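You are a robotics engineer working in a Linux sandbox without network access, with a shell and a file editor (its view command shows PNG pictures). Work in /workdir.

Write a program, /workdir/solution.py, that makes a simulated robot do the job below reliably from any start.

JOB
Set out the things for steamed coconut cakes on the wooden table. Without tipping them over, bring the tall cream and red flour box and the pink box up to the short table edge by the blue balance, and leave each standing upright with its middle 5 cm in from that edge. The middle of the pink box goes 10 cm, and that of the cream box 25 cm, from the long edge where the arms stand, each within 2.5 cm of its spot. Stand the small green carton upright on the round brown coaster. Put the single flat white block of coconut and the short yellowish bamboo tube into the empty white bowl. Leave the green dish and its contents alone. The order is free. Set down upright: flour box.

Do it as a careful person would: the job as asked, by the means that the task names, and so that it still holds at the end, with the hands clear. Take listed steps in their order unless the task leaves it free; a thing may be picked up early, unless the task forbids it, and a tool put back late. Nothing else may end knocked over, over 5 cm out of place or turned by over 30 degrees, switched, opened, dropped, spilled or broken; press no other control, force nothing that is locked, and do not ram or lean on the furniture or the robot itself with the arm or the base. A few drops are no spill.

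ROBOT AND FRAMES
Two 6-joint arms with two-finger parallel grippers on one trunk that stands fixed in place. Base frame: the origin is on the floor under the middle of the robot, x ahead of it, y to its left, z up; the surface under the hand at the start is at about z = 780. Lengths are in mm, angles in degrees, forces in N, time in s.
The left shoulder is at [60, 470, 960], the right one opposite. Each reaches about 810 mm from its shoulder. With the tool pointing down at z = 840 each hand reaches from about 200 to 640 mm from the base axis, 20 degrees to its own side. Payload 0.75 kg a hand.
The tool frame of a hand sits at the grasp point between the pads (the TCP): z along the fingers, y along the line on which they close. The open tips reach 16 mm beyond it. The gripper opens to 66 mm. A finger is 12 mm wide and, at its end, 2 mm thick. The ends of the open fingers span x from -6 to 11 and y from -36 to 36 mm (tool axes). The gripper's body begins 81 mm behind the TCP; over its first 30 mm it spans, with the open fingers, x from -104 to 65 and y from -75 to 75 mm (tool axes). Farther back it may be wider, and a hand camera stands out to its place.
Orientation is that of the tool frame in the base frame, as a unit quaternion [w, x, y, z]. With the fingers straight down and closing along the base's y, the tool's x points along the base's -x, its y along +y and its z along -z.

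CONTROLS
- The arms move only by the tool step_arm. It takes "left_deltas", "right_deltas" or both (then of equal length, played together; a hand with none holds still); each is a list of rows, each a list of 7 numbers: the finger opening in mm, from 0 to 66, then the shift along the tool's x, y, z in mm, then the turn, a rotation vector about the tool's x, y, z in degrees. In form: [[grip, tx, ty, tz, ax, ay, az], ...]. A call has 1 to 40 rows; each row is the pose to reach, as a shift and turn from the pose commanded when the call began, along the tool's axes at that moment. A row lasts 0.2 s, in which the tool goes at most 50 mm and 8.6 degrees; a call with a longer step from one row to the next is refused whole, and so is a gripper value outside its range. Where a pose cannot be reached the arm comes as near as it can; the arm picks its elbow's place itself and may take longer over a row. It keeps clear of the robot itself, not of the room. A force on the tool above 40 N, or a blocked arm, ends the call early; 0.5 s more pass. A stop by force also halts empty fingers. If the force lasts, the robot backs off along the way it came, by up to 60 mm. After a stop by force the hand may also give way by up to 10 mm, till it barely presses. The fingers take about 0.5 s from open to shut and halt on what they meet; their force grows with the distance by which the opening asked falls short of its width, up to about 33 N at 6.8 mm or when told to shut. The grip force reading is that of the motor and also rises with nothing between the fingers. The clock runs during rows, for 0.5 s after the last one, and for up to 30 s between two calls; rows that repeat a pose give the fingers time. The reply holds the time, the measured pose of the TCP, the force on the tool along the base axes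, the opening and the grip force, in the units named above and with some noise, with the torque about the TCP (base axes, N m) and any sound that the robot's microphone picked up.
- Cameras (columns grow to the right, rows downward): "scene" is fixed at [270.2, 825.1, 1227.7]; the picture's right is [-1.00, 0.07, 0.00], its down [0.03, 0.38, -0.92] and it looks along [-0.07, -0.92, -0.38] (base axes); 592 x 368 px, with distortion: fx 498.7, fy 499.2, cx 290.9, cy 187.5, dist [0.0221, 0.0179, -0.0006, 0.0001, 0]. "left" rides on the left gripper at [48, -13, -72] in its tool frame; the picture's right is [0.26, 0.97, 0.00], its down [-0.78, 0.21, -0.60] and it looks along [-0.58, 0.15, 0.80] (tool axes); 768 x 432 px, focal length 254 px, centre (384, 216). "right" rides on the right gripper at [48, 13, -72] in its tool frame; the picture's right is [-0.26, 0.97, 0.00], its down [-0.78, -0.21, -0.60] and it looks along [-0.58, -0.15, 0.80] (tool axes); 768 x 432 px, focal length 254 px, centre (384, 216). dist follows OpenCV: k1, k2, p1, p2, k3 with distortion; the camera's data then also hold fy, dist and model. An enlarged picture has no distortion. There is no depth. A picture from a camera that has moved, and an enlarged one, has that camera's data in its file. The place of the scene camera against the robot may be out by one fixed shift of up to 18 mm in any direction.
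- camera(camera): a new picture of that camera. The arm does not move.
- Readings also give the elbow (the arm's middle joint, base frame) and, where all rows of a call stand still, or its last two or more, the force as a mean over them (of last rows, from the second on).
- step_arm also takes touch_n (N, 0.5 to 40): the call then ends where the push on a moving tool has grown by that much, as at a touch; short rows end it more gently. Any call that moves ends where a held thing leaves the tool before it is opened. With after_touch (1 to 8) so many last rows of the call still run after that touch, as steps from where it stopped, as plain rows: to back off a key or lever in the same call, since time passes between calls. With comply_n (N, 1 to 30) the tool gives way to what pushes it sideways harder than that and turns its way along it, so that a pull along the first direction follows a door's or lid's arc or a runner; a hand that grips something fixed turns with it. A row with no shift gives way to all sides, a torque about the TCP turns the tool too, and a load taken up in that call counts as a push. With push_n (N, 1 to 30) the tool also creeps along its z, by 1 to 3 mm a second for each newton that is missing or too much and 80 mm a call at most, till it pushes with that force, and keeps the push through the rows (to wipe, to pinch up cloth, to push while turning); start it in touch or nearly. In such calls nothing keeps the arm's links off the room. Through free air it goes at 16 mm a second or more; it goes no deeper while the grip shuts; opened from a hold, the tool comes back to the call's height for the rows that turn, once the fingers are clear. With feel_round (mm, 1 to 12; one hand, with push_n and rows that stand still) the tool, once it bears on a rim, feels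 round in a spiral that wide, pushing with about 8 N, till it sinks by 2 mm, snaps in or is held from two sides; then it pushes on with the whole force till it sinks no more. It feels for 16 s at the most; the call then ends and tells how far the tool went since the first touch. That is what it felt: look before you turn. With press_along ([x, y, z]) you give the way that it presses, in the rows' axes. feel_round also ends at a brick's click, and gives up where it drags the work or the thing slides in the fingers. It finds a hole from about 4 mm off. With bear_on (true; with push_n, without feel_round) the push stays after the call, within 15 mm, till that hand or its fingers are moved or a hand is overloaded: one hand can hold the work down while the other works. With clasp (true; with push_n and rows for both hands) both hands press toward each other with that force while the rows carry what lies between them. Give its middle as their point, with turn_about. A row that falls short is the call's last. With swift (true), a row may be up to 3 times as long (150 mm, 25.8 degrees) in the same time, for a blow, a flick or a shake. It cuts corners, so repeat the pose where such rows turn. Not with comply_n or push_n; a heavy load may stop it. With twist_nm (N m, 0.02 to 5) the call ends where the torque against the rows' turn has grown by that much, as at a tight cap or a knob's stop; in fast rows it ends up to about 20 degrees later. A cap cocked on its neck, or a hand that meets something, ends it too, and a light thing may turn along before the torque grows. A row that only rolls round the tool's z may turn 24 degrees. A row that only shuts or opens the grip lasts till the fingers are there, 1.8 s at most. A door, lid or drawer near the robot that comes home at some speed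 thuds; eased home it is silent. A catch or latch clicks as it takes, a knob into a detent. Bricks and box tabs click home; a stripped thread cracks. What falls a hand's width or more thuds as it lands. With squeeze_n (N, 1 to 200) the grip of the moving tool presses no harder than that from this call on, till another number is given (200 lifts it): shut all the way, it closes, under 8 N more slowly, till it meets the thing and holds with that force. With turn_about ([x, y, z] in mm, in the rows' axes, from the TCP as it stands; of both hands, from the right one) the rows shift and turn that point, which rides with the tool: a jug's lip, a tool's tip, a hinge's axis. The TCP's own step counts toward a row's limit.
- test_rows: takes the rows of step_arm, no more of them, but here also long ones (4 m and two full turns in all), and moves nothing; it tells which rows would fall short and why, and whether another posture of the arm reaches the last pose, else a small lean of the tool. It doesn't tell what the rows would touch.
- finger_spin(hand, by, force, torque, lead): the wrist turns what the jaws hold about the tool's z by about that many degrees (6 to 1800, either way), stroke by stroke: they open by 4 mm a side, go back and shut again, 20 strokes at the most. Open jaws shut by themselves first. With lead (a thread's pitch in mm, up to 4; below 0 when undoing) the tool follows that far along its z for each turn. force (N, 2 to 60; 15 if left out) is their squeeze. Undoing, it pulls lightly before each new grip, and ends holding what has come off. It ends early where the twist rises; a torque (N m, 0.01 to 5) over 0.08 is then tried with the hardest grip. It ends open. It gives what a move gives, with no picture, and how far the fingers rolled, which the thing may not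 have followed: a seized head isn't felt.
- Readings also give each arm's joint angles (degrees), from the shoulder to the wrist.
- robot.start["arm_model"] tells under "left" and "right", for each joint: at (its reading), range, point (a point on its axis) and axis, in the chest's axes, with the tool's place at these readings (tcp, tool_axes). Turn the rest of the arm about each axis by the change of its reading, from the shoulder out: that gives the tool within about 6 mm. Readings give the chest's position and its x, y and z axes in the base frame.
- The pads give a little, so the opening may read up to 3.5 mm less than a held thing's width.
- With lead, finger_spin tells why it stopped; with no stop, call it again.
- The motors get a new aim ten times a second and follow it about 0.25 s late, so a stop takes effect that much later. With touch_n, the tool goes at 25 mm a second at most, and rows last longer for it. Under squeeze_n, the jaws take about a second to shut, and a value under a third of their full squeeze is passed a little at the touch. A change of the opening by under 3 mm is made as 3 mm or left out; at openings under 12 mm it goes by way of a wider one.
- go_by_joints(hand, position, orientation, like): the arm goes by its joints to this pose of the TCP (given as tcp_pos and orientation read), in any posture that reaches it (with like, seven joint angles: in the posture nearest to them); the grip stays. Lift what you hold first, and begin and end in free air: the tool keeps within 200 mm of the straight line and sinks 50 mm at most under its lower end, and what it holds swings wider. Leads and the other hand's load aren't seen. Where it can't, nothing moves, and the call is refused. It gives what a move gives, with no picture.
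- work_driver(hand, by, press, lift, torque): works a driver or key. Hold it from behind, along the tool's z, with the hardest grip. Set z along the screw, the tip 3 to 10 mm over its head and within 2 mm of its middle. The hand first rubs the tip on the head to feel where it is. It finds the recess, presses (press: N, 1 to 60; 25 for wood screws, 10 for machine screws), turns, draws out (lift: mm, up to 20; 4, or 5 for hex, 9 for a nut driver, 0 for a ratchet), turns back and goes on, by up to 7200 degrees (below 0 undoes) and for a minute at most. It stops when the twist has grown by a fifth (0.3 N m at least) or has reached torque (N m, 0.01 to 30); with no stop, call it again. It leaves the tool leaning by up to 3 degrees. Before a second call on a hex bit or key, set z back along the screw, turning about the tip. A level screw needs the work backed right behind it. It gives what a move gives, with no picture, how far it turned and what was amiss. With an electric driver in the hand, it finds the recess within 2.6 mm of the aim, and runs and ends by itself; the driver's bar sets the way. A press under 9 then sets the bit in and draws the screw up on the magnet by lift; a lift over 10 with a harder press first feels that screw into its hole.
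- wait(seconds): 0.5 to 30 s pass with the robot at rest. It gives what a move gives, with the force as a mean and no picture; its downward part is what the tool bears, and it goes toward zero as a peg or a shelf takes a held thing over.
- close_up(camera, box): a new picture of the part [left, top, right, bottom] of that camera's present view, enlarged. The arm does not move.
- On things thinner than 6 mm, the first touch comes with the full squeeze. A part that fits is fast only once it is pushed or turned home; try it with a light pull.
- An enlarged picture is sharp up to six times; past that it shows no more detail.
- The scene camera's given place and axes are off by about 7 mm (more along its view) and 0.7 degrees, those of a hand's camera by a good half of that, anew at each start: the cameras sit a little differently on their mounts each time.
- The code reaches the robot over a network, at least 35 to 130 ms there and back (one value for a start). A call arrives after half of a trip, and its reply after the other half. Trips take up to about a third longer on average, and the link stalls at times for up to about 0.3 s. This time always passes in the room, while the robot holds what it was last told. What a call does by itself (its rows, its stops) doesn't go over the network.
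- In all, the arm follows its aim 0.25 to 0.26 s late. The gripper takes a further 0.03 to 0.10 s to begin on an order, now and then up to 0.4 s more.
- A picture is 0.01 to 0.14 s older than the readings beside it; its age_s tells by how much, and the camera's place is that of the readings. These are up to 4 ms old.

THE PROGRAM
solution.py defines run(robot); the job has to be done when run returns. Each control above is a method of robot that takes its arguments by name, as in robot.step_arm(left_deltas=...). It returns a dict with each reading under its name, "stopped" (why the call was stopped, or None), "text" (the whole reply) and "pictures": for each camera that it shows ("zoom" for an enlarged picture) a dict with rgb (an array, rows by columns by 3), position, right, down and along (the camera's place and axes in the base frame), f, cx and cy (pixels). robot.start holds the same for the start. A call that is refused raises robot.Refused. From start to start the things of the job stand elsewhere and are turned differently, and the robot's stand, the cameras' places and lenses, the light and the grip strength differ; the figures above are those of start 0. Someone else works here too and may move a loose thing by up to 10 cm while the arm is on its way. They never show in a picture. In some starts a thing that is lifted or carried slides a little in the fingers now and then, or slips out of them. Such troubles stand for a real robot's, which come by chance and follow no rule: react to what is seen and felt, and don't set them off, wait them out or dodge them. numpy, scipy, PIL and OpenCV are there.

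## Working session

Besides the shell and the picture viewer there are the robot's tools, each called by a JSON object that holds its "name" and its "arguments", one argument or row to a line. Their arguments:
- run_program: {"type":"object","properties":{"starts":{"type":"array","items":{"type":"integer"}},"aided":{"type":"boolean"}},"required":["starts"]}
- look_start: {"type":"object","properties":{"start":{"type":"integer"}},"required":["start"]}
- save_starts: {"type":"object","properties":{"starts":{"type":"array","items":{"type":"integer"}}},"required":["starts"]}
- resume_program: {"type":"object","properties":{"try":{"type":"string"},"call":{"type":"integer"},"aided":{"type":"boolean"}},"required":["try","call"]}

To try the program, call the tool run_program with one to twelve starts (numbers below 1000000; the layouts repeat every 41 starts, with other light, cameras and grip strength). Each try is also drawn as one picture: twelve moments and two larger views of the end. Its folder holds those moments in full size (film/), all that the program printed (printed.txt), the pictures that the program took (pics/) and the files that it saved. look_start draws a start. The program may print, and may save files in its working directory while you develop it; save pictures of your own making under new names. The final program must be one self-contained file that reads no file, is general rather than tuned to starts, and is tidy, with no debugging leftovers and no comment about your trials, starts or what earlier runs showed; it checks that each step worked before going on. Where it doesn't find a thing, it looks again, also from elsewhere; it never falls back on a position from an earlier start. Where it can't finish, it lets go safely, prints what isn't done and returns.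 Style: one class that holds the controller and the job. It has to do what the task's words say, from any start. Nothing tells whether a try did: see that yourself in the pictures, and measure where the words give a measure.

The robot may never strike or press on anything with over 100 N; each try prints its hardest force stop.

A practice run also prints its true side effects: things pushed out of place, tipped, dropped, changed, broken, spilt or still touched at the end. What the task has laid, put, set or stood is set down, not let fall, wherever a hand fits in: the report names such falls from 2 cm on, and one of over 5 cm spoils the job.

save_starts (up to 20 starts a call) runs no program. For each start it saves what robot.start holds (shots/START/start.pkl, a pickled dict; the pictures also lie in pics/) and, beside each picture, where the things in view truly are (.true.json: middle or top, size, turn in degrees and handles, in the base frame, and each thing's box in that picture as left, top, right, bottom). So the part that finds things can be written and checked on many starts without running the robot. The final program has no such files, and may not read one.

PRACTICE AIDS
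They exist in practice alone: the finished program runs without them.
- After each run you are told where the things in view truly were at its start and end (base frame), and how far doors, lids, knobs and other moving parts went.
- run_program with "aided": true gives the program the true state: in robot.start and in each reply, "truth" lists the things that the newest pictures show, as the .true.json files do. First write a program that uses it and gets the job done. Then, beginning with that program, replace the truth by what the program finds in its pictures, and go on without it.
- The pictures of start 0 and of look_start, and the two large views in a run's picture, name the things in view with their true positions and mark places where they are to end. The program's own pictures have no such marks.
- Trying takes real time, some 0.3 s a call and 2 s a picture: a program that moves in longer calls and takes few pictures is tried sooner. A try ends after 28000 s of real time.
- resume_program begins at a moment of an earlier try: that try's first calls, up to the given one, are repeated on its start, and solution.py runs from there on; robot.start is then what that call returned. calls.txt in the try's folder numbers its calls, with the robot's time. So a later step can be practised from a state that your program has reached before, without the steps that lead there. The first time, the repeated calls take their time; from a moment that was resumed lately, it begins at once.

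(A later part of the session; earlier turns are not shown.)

{"name": "run_program", "arguments": {
  "starts": [318,319,321,322,323,324,325,326,327,328,329,330]
}}

```text
start 318: the program ran to its end; ended at 274 s after 226 calls; force stops 0; side effects: none; picture: runs/032_start318/film.png
truly, at the start (base frame, mm): jelly powder box middle [365.0, -274.0, 845.0], turned 0.0 degrees; wooden table top [675.0, 300.0, 780.0], turned 0.0 degrees; rice flour box middle [526.0, -326.0, 870.0], turned 0.0 degrees; coconut milk carton middle [624.0, -51.0, 835.0], turned 57.0 degrees; coaster middle [420.0, -72.0, 783.0], turned -12.0 degrees; coconut piece middle [435.0, 200.0, 788.0], turned 179.0 degrees; egg bowl middle [490.0, 90.0, 816.0], turned 0.0 degrees; bamboo tube middle [313.0, -43.0, 815.0], turned 34.0 degrees
truly, at the end (base frame, mm): jelly powder box middle [347.0, -398.0, 845.0], turned 0.0 degrees; wooden table top [675.0, 300.0, 780.0], turned 0.0 degrees; rice flour box middle [497.0, -399.0, 870.0], turned 0.0 degrees; coconut milk carton middle [423.0, -71.0, 841.0], turned 72.0 degrees; coaster middle [420.0, -72.0, 783.0], turned -12.0 degrees; coconut piece middle [492.0, 87.0, 803.0], turned -135.0 degrees; egg bowl middle [490.0, 90.0, 816.0], turned 0.0 degrees; bamboo tube middle [489.0, 88.0, 846.0], turned 35.0 degrees; dumpling tray middle [420.0, 420.0, 796.0], turned 0.0 degrees
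truly, parts that move: balance weight plate turns from 0 (shut) to 12 (open) degrees: 0 at the start, 0 to 0 on the way, 0 at the end; balance beam turns from 0 (shut) to 7 (open) degrees: -0 at the start, -0 to -0 on the way, -0 at the end; balance goods pan turns from 0 (shut) to 12 (open) degrees: 0 at the start, 0 to 0 on the way, 0 at the end
All is set out.

start 319: the program ran to its end; ended at 294 s after 244 calls; force stops 0; side effects: none; picture: runs/032_start319/film.png
truly, at the start (base frame, mm): jelly powder box middle [338.0, -275.0, 845.0], turned 0.0 degrees; wooden table top [625.0, 350.0, 780.0], turned 0.0 degrees; rice flour box middle [485.0, -354.0, 870.0], turned 0.0 degrees; coconut milk carton middle [579.0, -83.0, 835.0], turned -107.0 degrees; coaster middle [463.0, -150.0, 783.0], turned -2.0 degrees; coconut piece middle [522.0, 254.0, 788.0], turned 122.0 degrees; egg bowl middle [433.0, 24.0, 816.0], turned 93.0 degrees; bamboo tube middle [287.0, -6.0, 815.0], turned 167.0 degrees; balance weight plate middle [510.0, -550.0, 861.0], turned to 0.0 degrees (shut 0.0, open 12.0)
truly, at the end (base frame, mm): jelly powder box middle [300.0, -348.0, 845.0], turned 0.0 degrees; wooden table top [625.0, 350.0, 780.0], turned 0.0 degrees; rice flour box middle [450.0, -350.0, 870.0], turned -1.0 degrees; coconut milk carton middle [462.0, -150.0, 841.0], turned -78.0 degrees; coaster middle [463.0, -150.0, 783.0], turned -2.0 degrees; coconut piece middle [432.0, 25.0, 803.0], turned 137.0 degrees; egg bowl middle [433.0, 24.0, 816.0], turned 93.0 degrees; bamboo tube middle [434.0, 22.0, 846.0], turned 150.0 degrees; dumpling middle [401.0, 396.0, 801.0], turned -13.0 degrees; dumpling middle [402.0, 464.0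, 801.0], turned 85.0 degrees; dumpling middle [468.0, 370.0, 799.0], turned 0.0 degrees; dumpling tray middle [448.0, 430.0, 796.0], turned 0.0 degrees; dumpling middle [465.0, 480.0, 799.0], turned -28.0 degrees; dumpling middle [506.0, 430.0, 801.0], turned -22.0 degrees; balance weight plate middle [510.0, -550.0, 861.0], turned to 0.0 degrees (shut 0.0, open 12.0)
truly, parts that move: balance weight plate turns from 0 (shut) to 12 (open) degrees: 0 at the start, 0 to 0 on the way, 0 at the end; balance beam turns from 0 (shut) to 7 (open) degrees: -0 at the start, -0 to -0 on the way, -0 at the end; balance goods pan turns from 0 (shut) to 12 (open) degrees: 0 at the start, 0 to 0 on the way, 0 at the end; tea urn tap turns from 0 (shut) to 55 (open) degrees: -0 at the start, -0 to -0 on the way, -0 at the end
Trouble: the tube has slid in the fingers.
All is set out.

start 321: the program ran to its end; ended at 287 s after 239 calls; force stops 0; side effects: none; picture: runs/032_start321/film.png
truly, at the start (base frame, mm): jelly powder box middle [275.0, -366.0, 845.0], turned 0.0 degrees; rice flour box middle [462.0, -287.0, 870.0], turned 0.0 degrees; coconut milk carton middle [584.0, -212.0, 835.0], turned 114.0 degrees; coaster middle [393.0, -178.0, 783.0], turned -152.0 degrees; coconut piece middle [345.0, 133.0, 788.0], turned -10.0 degrees; egg bowl middle [367.0, -7.0, 816.0], turned -104.0 degrees; bamboo tube middle [240.0, 21.0, 815.0], turned 1.0 degrees; dumpling middle [387.0, 365.0, 799.0], turned -28.0 degrees; balance weight plate middle [510.0, -550.0, 861.0], turned to 0.0 degrees (shut 0.0, open 12.0); dumpling middle [324.0, 349.0, 801.0], turned 85.0 degrees; dumpling middle [428.0, 315.0, 801.0], turned -22.0 degrees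; dumpling tray middle [370.0, 315.0, 796.0], turned 0.0 degrees; dumpling middle [323.0, 281.0, 801.0], turned -13.0 degrees; dumpling middle [390.0, 255.0, 799.0], turned 0.0 degrees; bread slice middle [370.0, 680.0, 787.0]; coffee bean bowl middle [630.0, 630.0, 811.0], turned 0.0 degrees
truly, at the end (base frame, mm): jelly powder box middle [300.0, -349.0, 845.0], turned 0.0 degrees; wooden table top [625.0, 350.0, 780.0], turned 0.0 degrees; rice flour box middle [452.0, -348.0, 870.0], turned 0.0 degrees; coconut milk carton middle [392.0, -177.0, 841.0], turned 100.0 degrees; coaster middle [393.0, -178.0, 783.0], turned -152.0 degrees; coconut piece middle [368.0, -9.0, 803.0], turned -109.0 degrees; egg bowl middle [367.0, -6.0, 816.0], turned -104.0 degrees; bamboo tube middle [369.0, -8.0, 846.0], turned 1.0 degrees; dumpling middle [324.0, 349.0, 801.0], turned 85.0 degrees; dumpling middle [323.0, 281.0, 801.0], turned -13.0 degrees; dumpling middle [387.0, 365.0, 799.0], turned -28.0 degrees; dumpling tray middle [370.0, 315.0, 796.0], turned 0.0 degrees; dumpling middle [390.0, 255.0, 799.0], turned 0.0 degrees; dumpling middle [428.0, 315.0, 801.0], turned -22.0 degrees; balance weight plate middle [510.0, -550.0, 861.0], turned to 0.0 degrees (shut 0.0, open 12.0)
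truly, parts that move: balance weight plate turns from 0 (shut) to 12 (open) degrees: 0 at the start, 0 to 0 on the way, 0 at the end; balance beam turns from 0 (shut) to 7 (open) degrees: -0 at the start, -0 to -0 on the way, -0 at the end; balance goods pan turns from 0 (shut) to 12 (open) degrees: 0 at the start, 0 to 0 on the way, 0 at the end
Trouble: something has been moved.
All is set out.

start 322: the program ran to its end; ended at 265 s after 210 calls; force stops 0; side effects: none; picture: runs/032_start322/film.png
truly, at the start (base frame, mm): jelly powder box middle [264.0, -225.0, 845.0], turned 0.0 degrees; wooden table top [625.0, 300.0, 780.0], turned 0.0 degrees; rice flour box middle [506.0, -339.0, 870.0], turned 0.0 degrees; coconut milk carton middle [526.0, -196.0, 835.0], turned 102.0 degrees; coaster middle [382.0, -156.0, 783.0], turned -174.0 degrees; coconut piece middle [405.0, 170.0, 788.0], turned -61.0 degrees; egg bowl middle [440.0, 4.0, 816.0], turned 0.0 degrees; bamboo tube middle [254.0, 48.0, 815.0], turned -58.0 degrees; dumpling middle [390.0, 274.0, 799.0], turned 0.0 degrees; dumpling middle [323.0, 300.0, 801.0], turned -13.0 degrees; tempeh slice middle [610.0, 88.0, 791.0], turned 0.0 degrees; tempeh slice middle [610.0, 124.0, 791.0], turned 0.0 degrees; tempeh dish middle [610.0, 124.0, 795.0], turned 0.0 degrees; dumpling tray middle [370.0, 334.0, 796.0], turned 0.0 degrees; tempeh slice middle [610.0, 160.0, 791.0], turned 0.0 degrees; dumpling middle [428.0, 334.0, 801.0], turned -22.0 degrees
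truly, at the end (base frame, mm): jelly powder box middle [301.0, -399.0, 845.0], turned 0.0 degrees; wooden table top [625.0, 300.0, 780.0], turned 0.0 degrees; rice flour box middle [450.0, -398.0, 870.0], turned 0.0 degrees; coconut milk carton middle [383.0, -155.0, 841.0], turned 102.0 degrees; coaster middle [383.0, -156.0, 783.0], turned -174.0 degrees; coconut piece middle [442.0, 0.0, 803.0], turned -60.0 degrees; egg bowl middle [440.0, 4.0, 816.0], turned 0.0 degrees; bamboo tube middle [439.0, 3.0, 846.0], turned -44.0 degrees; dumpling middle [324.0, 368.0, 801.0], turned 85.0 degrees; dumpling middle [323.0, 300.0, 801.0], turned -13.0 degrees; dumpling middle [387.0, 384.0, 799.0], turned -28.0 degrees; dumpling tray middle [370.0, 334.0, 796.0], turned 0.0 degrees; dumpling middle [390.0, 274.0, 799.0], turned 0.0 degrees; dumpling middle [428.0, 334.0, 801.0], turned -22.0 degrees
truly, parts that move: balance weight plate turns from 0 (shut) to 12 (open) degrees: 0 at the start, 0 to 0 on the way, 0 at the end; balance beam turns from 0 (shut) to 7 (open) degrees: -0 at the start, -0 to -0 on the way, -0 at the end; balance goods pan turns from 0 (shut) to 12 (open) degrees: 0 at the start, 0 to 0 on the way, 0 at the end
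All is set out.

start 323: the program ran to its end; ended at 250 s after 209 calls; force stops 0; side effects: none; picture: runs/032_start323/film.png
truly, at the start (base frame, mm): jelly powder box middle [348.0, -378.0, 845.0], turned 0.0 degrees; rice flour box middle [515.0, -368.0, 870.0], turned 0.0 degrees; coconut milk carton middle [467.0, -169.0, 835.0], turned -177.0 degrees; coaster middle [365.0, -86.0, 783.0], turned -36.0 degrees; coconut piece middle [292.0, 229.0, 788.0], turned -18.0 degrees; egg bowl middle [440.0, 61.0, 816.0], turned 0.0 degrees; bamboo tube middle [285.0, 43.0, 815.0], turned 72.0 degrees; balance weight plate middle [510.0, -550.0, 861.0], turned to 0.0 degrees (shut 0.0, open 12.0); dumpling middle [390.0, 331.0, 799.0], turned 0.0 degrees; dumpling middle [323.0, 357.0, 801.0], turned -13.0 degrees; tempeh slice middle [610.0, 145.0, 791.0], turned 0.0 degrees; balance beam middle [620.0, -550.0, 832.0], turned to -0.0 degrees (shut 0.0, open 7.0); tempeh slice middle [610.0, 181.0, 791.0], turned 0.0 degrees; tempeh dish middle [610.0, 181.0, 795.0], turned 0.0 degrees; dumpling tray middle [370.0, 391.0, 796.0], turned 0.0 degrees; tempeh slice middle [610.0, 217.0, 791.0], turned 0.0 degrees
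truly, at the end (base frame, mm): jelly powder box middle [300.0, -349.0, 845.0], turned 0.0 degrees; rice flour box middle [447.0, -347.0, 870.0], turned -1.0 degrees; coconut milk carton middle [365.0, -86.0, 841.0], turned -162.0 degrees; coaster middle [365.0, -86.0, 783.0], turned -36.0 degrees; coconut piece middle [441.0, 59.0, 803.0], turned -18.0 degrees; egg bowl middle [440.0, 61.0, 816.0], turned 0.0 degrees; bamboo tube middle [439.0, 60.0, 846.0], turned 61.0 degrees; dumpling tray middle [370.0, 391.0, 796.0], turned 0.0 degrees; balance weight plate middle [510.0, -550.0, 861.0], turned to 0.0 degrees (shut 0.0, open 12.0)
truly, parts that move: balance weight plate turns from 0 (shut) to 12 (open) degrees: 0 at the start, 0 to 0 on the way, 0 at the end; balance beam turns from 0 (shut) to 7 (open) degrees: -0 at the start, -0 to -0 on the way, -0 at the end; balance goods pan turns from 0 (shut) to 12 (open) degrees: 0 at the start, 0 to 0 on the way, 0 at the end
All is set out.

start 324: the program ran to its end; ended at 302 s after 241 calls; force stops 0; side effects: none; picture: runs/032_start324/film.png
truly, at the start (base frame, mm): jelly powder box middle [260.0, -87.0, 845.0], turned 0.0 degrees; rice flour box middle [461.0, -250.0, 870.0], turned 0.0 degrees; coconut milk carton middle [569.0, -21.0, 835.0], turned -171.0 degrees; coaster middle [288.0, 7.0, 783.0], turned 74.0 degrees; coconut piece middle [306.0, 224.0, 788.0], turned 158.0 degrees; egg bowl middle [494.0, 150.0, 816.0], turned 0.0 degrees; bamboo tube middle [373.0, 121.0, 815.0], turned -170.0 degrees; dumpling middle [444.0, 420.0, 799.0], turned 0.0 degrees; dumpling middle [377.0, 446.0, 801.0], turned -13.0 degrees; tempeh slice middle [664.0, 234.0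, 791.0], turned 0.0 degrees; tempeh slice middle [664.0, 270.0, 791.0], turned 0.0 degrees; tempeh dish middle [664.0, 270.0, 795.0], turned 0.0 degrees
truly, at the end (base frame, mm): jelly powder box middle [299.0, -298.0, 845.0], turned 0.0 degrees; rice flour box middle [449.0, -300.0, 870.0], turned 0.0 degrees; coconut milk carton middle [289.0, 7.0, 841.0], turned -140.0 degrees; coaster middle [288.0, 7.0, 783.0], turned 74.0 degrees; coconut piece middle [496.0, 148.0, 803.0], turned 158.0 degrees; egg bowl middle [494.0, 150.0, 816.0], turned 0.0 degrees; bamboo tube middle [494.0, 149.0, 846.0], turned -173.0 degrees; dumpling middle [377.0, 446.0, 801.0], turned -13.0 degrees; dumpling middle [444.0, 420.0, 799.0], turned 0.0 degrees; dumpling tray middle [424.0, 480.0, 796.0], turned 0.0 degrees; balance weight plate middle [510.0, -500.0, 861.0], turned to 0.0 degrees (shut 0.0, open 12.0); dumpling middle [441.0, 530.0, 799.0], turned -28.0 degrees; dumpling middle [482.0, 480.0, 801.0], turned -22.0 degrees
truly, parts that move: balance weight plate turns from 0 (shut) to 12 (open) degrees: 0 at the start, 0 to 0 on the way, 0 at the end; balance beam turns from 0 (shut) to 7 (open) degrees: -0 at the start, -0 to -0 on the way, -0 at the end; balance goods pan turns from 0 (shut) to 12 (open) degrees: 0 at the start, 0 to 0 on the way, 0 at the end
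Trouble: the carton has slid in the fingers.
All is set out.

start 325: the program ran to its end; ended at 279 s after 224 calls; force stops 0; side effects: none; picture: runs/032_start325/film.png
truly, at the start (base frame, mm): jelly powder box middle [363.0, -264.0, 845.0], turned 0.0 degrees; rice flour box middle [516.0, -201.0, 870.0], turned 0.0 degrees; coconut milk carton middle [539.0, -37.0, 835.0], turned 56.0 degrees; coaster middle [333.0, -93.0, 783.0], turned -93.0 degrees; coconut piece middle [534.0, 261.0, 788.0], turned 83.0 degrees; egg bowl middle [451.0, 101.0, 816.0], turned 168.0 degrees; bamboo tube middle [246.0, 93.0, 815.0], turned -156.0 degrees; balance weight plate middle [510.0, -550.0, 861.0], turned to 0.0 degrees (shut 0.0, open 12.0)
truly, at the end (base frame, mm): jelly powder box middle [301.0, -349.0, 845.0], turned 0.0 degrees; rice flour box middle [449.0, -349.0, 870.0], turned 0.0 degrees; coconut milk carton middle [333.0, -93.0, 841.0], turned 70.0 degrees; coaster middle [333.0, -93.0, 783.0], turned -93.0 degrees; coconut piece middle [451.0, 101.0, 803.0], turned 113.0 degrees; egg bowl middle [451.0, 101.0, 816.0], turned 168.0 degrees; bamboo tube middle [451.0, 100.0, 846.0], turned -157.0 degrees; dumpling middle [473.0, 370.0, 799.0], turned 0.0 degrees; dumpling tray middle [453.0, 430.0, 796.0], turned 0.0 degrees; balance weight plate middle [510.0, -550.0, 861.0], turned to 0.0 degrees (shut 0.0, open 12.0)
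truly, parts that move: balance weight plate turns from 0 (shut) to 12 (open) degrees: 0 at the start, 0 to 0 on the way, 0 at the end; balance beam turns from 0 (shut) to 7 (open) degrees: -0 at the start, -0 to -0 on the way, -0 at the end; balance goods pan turns from 0 (shut) to 12 (open) degrees: 0 at the start, 0 to 0 on the way, 0 at the end
All is set out.

start 326: the program ran to its end; ended at 252 s after 209 calls; force stops 0; side effects: none; picture: runs/032_start326/film.png
truly, at the start (base frame, mm): jelly powder box middle [251.0, -273.0, 845.0], turned 0.0 degrees; wooden table top [625.0, 300.0, 780.0], turned 0.0 degrees; rice flour box middle [408.0, -306.0, 870.0], turned 0.0 degrees; coconut milk carton middle [548.0, -123.0, 835.0], turned 178.0 degrees; coaster middle [345.0, -99.0, 783.0], turned -18.0 degrees; coconut piece middle [284.0, 184.0, 788.0], turned -63.0 degrees; egg bowl middle [405.0, 50.0, 816.0], turned 0.0 degrees; bamboo tube middle [272.0, 64.0, 815.0], turned 113.0 degrees; dumpling middle [355.0, 320.0, 799.0], turned 0.0 degrees; tempeh slice middle [575.0, 134.0, 791.0], turned 0.0 degrees; dumpling middle [288.0, 346.0, 801.0], turned -13.0 degrees; tempeh slice middle [575.0, 170.0, 791.0], turned 0.0 degrees; tempeh dish middle [575.0, 170.0, 795.0], turned 0.0 degrees; tempeh slice middle [575.0, 206.0, 791.0], turned 0.0 degrees; dumpling tray middle [335.0, 380.0, 796.0], turned 0.0 degrees
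truly, at the end (base frame, mm): jelly powder box middle [301.0, -398.0, 845.0], turned 0.0 degrees; wooden table top [625.0, 300.0, 780.0], turned 0.0 degrees; rice flour box middle [450.0, -398.0, 870.0], turned 0.0 degrees; coconut milk carton middle [345.0, -98.0, 841.0], turned -152.0 degrees; coaster middle [346.0, -99.0, 783.0], turned -18.0 degrees; coconut piece middle [399.0, 48.0, 803.0], turned -63.0 degrees; egg bowl middle [399.0, 48.0, 816.0], turned 0.0 degrees; bamboo tube middle [400.0, 47.0, 846.0], turned 113.0 degrees; dumpling middle [355.0, 320.0, 799.0], turned 0.0 degrees; dumpling tray middle [335.0, 380.0, 796.0], turned 0.0 degrees
truly, parts that move: balance weight plate turns from 0 (shut) to 12 (open) degrees: 0 at the start, 0 to 0 on the way, 0 at the end; balance beam turns from 0 (shut) to 7 (open) degrees: -0 at the start, -0 to -0 on the way, -0 at the end; balance goods pan turns from 0 (shut) to 12 (open) degrees: 0 at the start, 0 to 0 on the way, 0 at the end
All is set out.

start 327: the program ran to its end; ended at 270 s after 227 calls; force stops 0; side effects: none; picture: runs/032_start327/film.png
truly, at the start (base frame, mm): jelly powder box middle [256.0, -327.0, 845.0], turned 0.0 degrees; wooden table top [625.0, 400.0, 780.0], turned 0.0 degrees; rice flour box middle [466.0, -321.0, 870.0], turned 0.0 degrees; coconut milk carton middle [560.0, -143.0, 835.0], turned -122.0 degrees; coaster middle [282.0, -126.0, 783.0], turned -31.0 degrees; coconut piece middle [240.0, 207.0, 788.0], turned -137.0 degrees; egg bowl middle [440.0, 37.0, 816.0], turned 0.0 degrees; bamboo tube middle [315.0, 2.0, 815.0], turned 126.0 degrees; balance weight plate middle [510.0, -500.0, 861.0], turned to 0.0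 degrees (shut 0.0, open 12.0); dumpling middle [390.0, 307.0, 799.0], turned 0.0 degrees; dumpling middle [323.0, 333.0, 801.0], turned -13.0 degrees; balance beam middle [620.0, -500.0, 832.0], turned to -0.0 degrees (shut 0.0, open 7.0); tempeh slice middle [610.0, 121.0, 791.0], turned 0.0 degrees; tempeh slice middle [610.0, 157.0, 791.0], turned 0.0 degrees; dumpling tray middle [370.0, 367.0, 796.0], turned 0.0 degrees; tempeh dish middle [610.0, 157.0, 795.0], turned 0.0 degrees
truly, at the end (base frame, mm): jelly powder box middle [299.0, -298.0, 845.0], turned 0.0 degrees; wooden table top [625.0, 400.0, 780.0], turned 0.0 degrees; rice flour box middle [450.0, -299.0, 870.0], turned -1.0 degrees; coconut milk carton middle [279.0, -128.0, 841.0], turned -61.0 degrees; coaster middle [282.0, -126.0, 783.0], turned -31.0 degrees; coconut piece middle [439.0, 38.0, 803.0], turned -77.0 degrees; egg bowl middle [440.0, 37.0, 816.0], turned 0.0 degrees; bamboo tube middle [441.0, 36.0, 846.0], turned 110.0 degrees; dumpling middle [323.0, 333.0, 801.0], turned -13.0 degrees; dumpling middle [324.0, 401.0, 801.0], turned 85.0 degrees; dumpling middle [390.0, 307.0, 799.0], turned 0.0 degrees; dumpling tray middle [370.0, 367.0, 796.0], turned 0.0 degrees; dumpling middle [387.0, 417.0, 799.0], turned -28.0 degrees; dumpling middle [428.0, 367.0, 801.0], turned -22.0 degrees; balance weight plate middle [510.0, -500.0, 861.0], turned to 0.0 degrees (shut 0.0, open 12.0)
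truly, parts that move: balance weight plate turns from 0 (shut) to 12 (open) degrees: 0 at the start, 0 to 0 on the way, 0 at the end; balance beam turns from 0 (shut) to 7 (open) degrees: -0 at the start, -0 to -0 on the way, -0 at the end; balance goods pan turns from 0 (shut) to 12 (open) degrees: 0 at the start, 0 to 0 on the way, 0 at the end
All is set out.

start 328: the program ran to its end; ended at 257 s after 218 calls; force stops 0; side effects: none; picture: runs/032_start328/film.png
truly, at the start (base frame, mm): jelly powder box middle [407.0, -155.0, 845.0], turned 0.0 degrees; rice flour box middle [555.0, -237.0, 870.0], turned 0.0 degrees; coconut milk carton middle [408.0, -66.0, 835.0], turned 10.0 degrees; coaster middle [284.0, -122.0, 783.0], turned -76.0 degrees; coconut piece middle [245.0, 268.0, 788.0], turned -164.0 degrees; egg bowl middle [369.0, 85.0, 816.0], turned 78.0 degrees; bamboo tube middle [230.0, -26.0, 815.0], turned 12.0 degrees; balance weight plate middle [510.0, -500.0, 861.0], turned to 0.0 degrees (shut 0.0, open 12.0); dumpling middle [390.0, 356.0, 799.0], turned 0.0 degrees
truly, at the end (base frame, mm): jelly powder box middle [299.0, -298.0, 845.0], turned 0.0 degrees; rice flour box middle [449.0, -299.0, 870.0], turned 0.0 degrees; coconut milk carton middle [284.0, -122.0, 841.0], turned 26.0 degrees; coaster middle [284.0, -122.0, 783.0], turned -76.0 degrees; coconut piece middle [370.0, 85.0, 803.0], turned 166.0 degrees; egg bowl middle [369.0, 85.0, 816.0], turned 78.0 degrees; bamboo tube middle [368.0, 85.0, 846.0], turned 12.0 degrees; dumpling middle [323.0, 382.0, 801.0], turned -13.0 degrees; dumpling middle [390.0, 356.0, 799.0], turned 0.0 degrees; dumpling tray middle [370.0, 416.0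, 796.0], turned 0.0 degrees; dumpling middle [387.0, 466.0, 799.0], turned -28.0 degrees; dumpling middle [428.0, 416.0, 801.0], turned -22.0 degrees; balance weight plate middle [510.0, -500.0, 861.0], turned to 0.0 degrees (shut 0.0, open 12.0)
truly, parts that move: balance weight plate turns from 0 (shut) to 12 (open) degrees: 0 at the start, 0 to 0 on the way, 0 at the end; balance beam turns from 0 (shut) to 7 (open) degrees: -0 at the start, -0 to -0 on the way, -0 at the end; balance goods pan turns from 0 (shut) to 12 (open) degrees: 0 at the start, 0 to 0 on the way, 0 at the end
All is set out.

start 329: the program ran to its end; ended at 245 s after 204 calls; force stops 0; side effects: none; picture: runs/032_start329/film.png
truly, at the start (base frame, mm): jelly powder box middle [279.0, -420.0, 845.0], turned 0.0 degrees; rice flour box middle [472.0, -383.0, 870.0], turned 0.0 degrees; coconut milk carton middle [500.0, -269.0, 835.0], turned -165.0 degrees; coaster middle [354.0, -267.0, 783.0], turned -162.0 degrees; coconut piece middle [248.0, -23.0, 788.0], turned 159.0 degrees; egg bowl middle [391.0, -103.0, 816.0], turned 104.0 degrees; bamboo tube middle [251.0, -85.0, 815.0], turned -2.0 degrees; balance weight plate middle [510.0, -600.0, 861.0], turned to 0.0 degrees (shut 0.0, open 12.0); bread slice middle [370.0, 630.0, 787.0]; dumpling middle [387.0, 286.0, 799.0], turned -28.0 degrees; dumpling middle [324.0, 270.0, 801.0], turned 85.0 degrees; dumpling middle [428.0, 236.0, 801.0], turned -22.0 degrees; dumpling tray middle [370.0, 236.0, 796.0], turned 0.0 degrees; coffee bean bowl middle [630.0, 580.0, 811.0], turned 0.0 degrees; balance beam middle [620.0, -600.0, 832.0], turned to -0.0 degrees (shut 0.0, open 7.0); dumpling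 middle [323.0, 202.0, 801.0], turned -13.0 degrees
truly, at the end (base frame, mm): jelly powder box middle [300.0, -399.0, 845.0], turned 0.0 degrees; wooden table top [625.0, 300.0, 780.0], turned 0.0 degrees; rice flour box middle [451.0, -398.0, 870.0], turned 0.0 degrees; coconut milk carton middle [355.0, -266.0, 841.0], turned -165.0 degrees; coaster middle [355.0, -266.0, 783.0], turned -162.0 degrees; coconut piece middle [392.0, -102.0, 803.0], turned 158.0 degrees; egg bowl middle [391.0, -103.0, 816.0], turned 104.0 degrees; bamboo tube middle [391.0, -103.0, 846.0], turned -8.0 degrees; dumpling middle [324.0, 270.0, 801.0], turned 85.0 degrees; dumpling middle [387.0, 286.0, 799.0], turned -28.0 degrees; dumpling middle [323.0, 202.0, 801.0], turned -13.0 degrees; dumpling tray middle [370.0, 236.0, 796.0], turned 0.0 degrees; dumpling middle [390.0, 176.0, 799.0], turned 0.0 degrees; dumpling middle [428.0, 236.0, 801.0], turned -22.0 degrees
truly, parts that move: balance weight plate turns from 0 (shut) to 12 (open) degrees: 0 at the start, 0 to 0 on the way, 0 at the end; balance beam turns from 0 (shut) to 7 (open) degrees: -0 at the start, -0 to -0 on the way, -0 at the end; balance goods pan turns from 0 (shut) to 12 (open) degrees: 0 at the start, 0 to 0 on the way, 0 at the end
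Trouble: something has been moved.
All is set out.

start 330: the program ran to its end; ended at 280 s after 225 calls; force stops 0; side effects: none; picture: runs/032_start330/film.png
truly, at the start (base frame, mm): jelly powder box middle [318.0, -343.0, 845.0], turned 0.0 degrees; wooden table top [675.0, 350.0, 780.0], turned 0.0 degrees; rice flour box middle [554.0, -344.0, 870.0], turned 0.0 degrees; coconut milk carton middle [581.0, -251.0, 835.0], turned 3.0 degrees; coaster middle [346.0, -223.0, 783.0], turned -105.0 degrees; coconut piece middle [296.0, 107.0, 788.0], turned -143.0 degrees; egg bowl middle [465.0, -51.0, 816.0], turned -89.0 degrees; bamboo tube middle [283.0, -38.0, 815.0], turned -172.0 degrees; dumpling middle [437.0, 347.0, 799.0], turned -28.0 degrees; dumpling middle [374.0, 331.0, 801.0], turned 85.0 degrees; dumpling tray middle [420.0, 297.0, 796.0], turned 0.0 degrees; dumpling middle [478.0, 297.0, 801.0], turned -22.0 degrees; dumpling middle [373.0, 263.0, 801.0], turned -13.0 degrees; bread slice middle [420.0, 680.0, 787.0]; dumpling middle [440.0, 237.0, 799.0], turned 0.0 degrees; coffee bean bowl middle [680.0, 630.0, 811.0], turned 0.0 degrees
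truly, at the end (base frame, mm): jelly powder box middle [348.0, -350.0, 845.0], turned 0.0 degrees; rice flour box middle [496.0, -350.0, 870.0], turned 0.0 degrees; coconut milk carton middle [346.0, -222.0, 841.0], turned -12.0 degrees; coaster middle [347.0, -222.0, 783.0], turned -105.0 degrees; coconut piece middle [465.0, -51.0, 803.0], turned -142.0 degrees; egg bowl middle [465.0, -51.0, 816.0], turned -89.0 degrees; bamboo tube middle [466.0, -52.0, 846.0], turned -165.0 degrees; dumpling middle [373.0, 263.0, 801.0], turned -13.0 degrees; dumpling tray middle [420.0, 297.0, 796.0], turned 0.0 degrees; dumpling middle [440.0, 237.0, 799.0], turned 0.0 degrees
truly, parts that move: balance weight plate turns from 0 (shut) to 12 (open) degrees: 0 at the start, 0 to 0 on the way, 0 at the end; balance beam turns from 0 (shut) to 7 (open) degrees: -0 at the start, -0 to -0 on the way, -0 at the end; balance goods pan turns from 0 (shut) to 12 (open) degrees: 0 at the start, 0 to 0 on the way, 0 at the end
Trouble: something has been moved.
All is set out.
```

View /workdir/runs/032_start326/film.png

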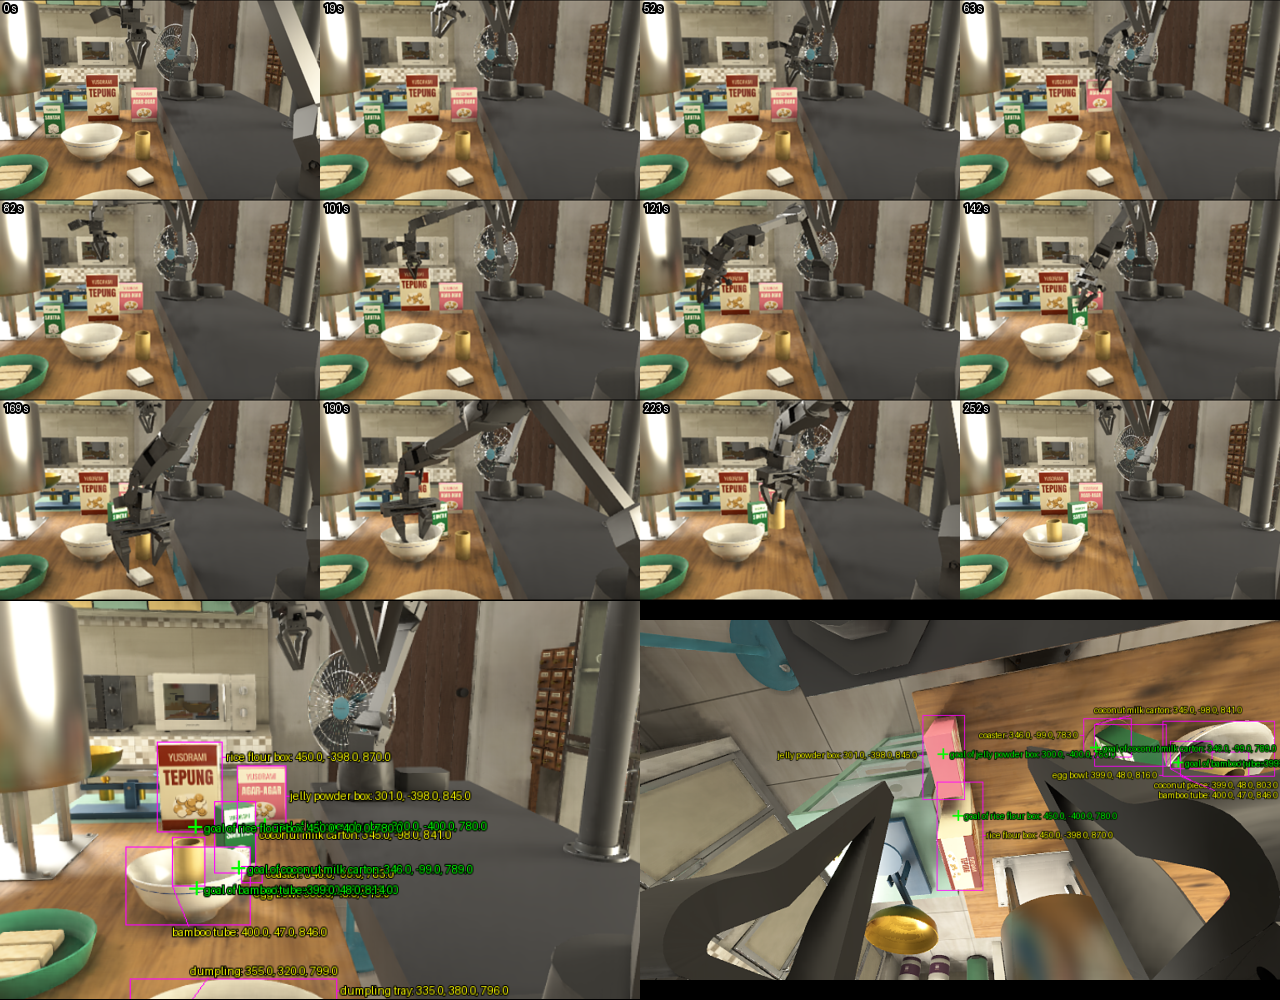

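```bash
cd /workdir && md5sum solution.py runs/032_start330/solution.py; tail -12 solution.py; grep -c "^class " solution.py; grep -n "^import\|^from" solution.py
```

```text
7b41e6e8ee59a7349e9f95af28cc9165  solution.py
7b41e6e8ee59a7349e9f95af28cc9165  runs/032_start330/solution.py

    def work(self):
        for _ in range(2):
            if self.attempt(self.survey) and self.known('table'):
                self.attempt(self.set_out)
                break
        self.attempt(self.make_way)
        print('Not in place: ' + ', '.join(self.undone()) + '.' if self.undone() else 'All is set out.')


def run(robot):
    CakeTable(robot).work()
1
7:import itertools
8:from types import SimpleNamespace as Record
10:import cv2
11:import numpy as np
12:from scipy.spatial import ConvexHull
13:from scipy.spatial.transform import Rotation
```

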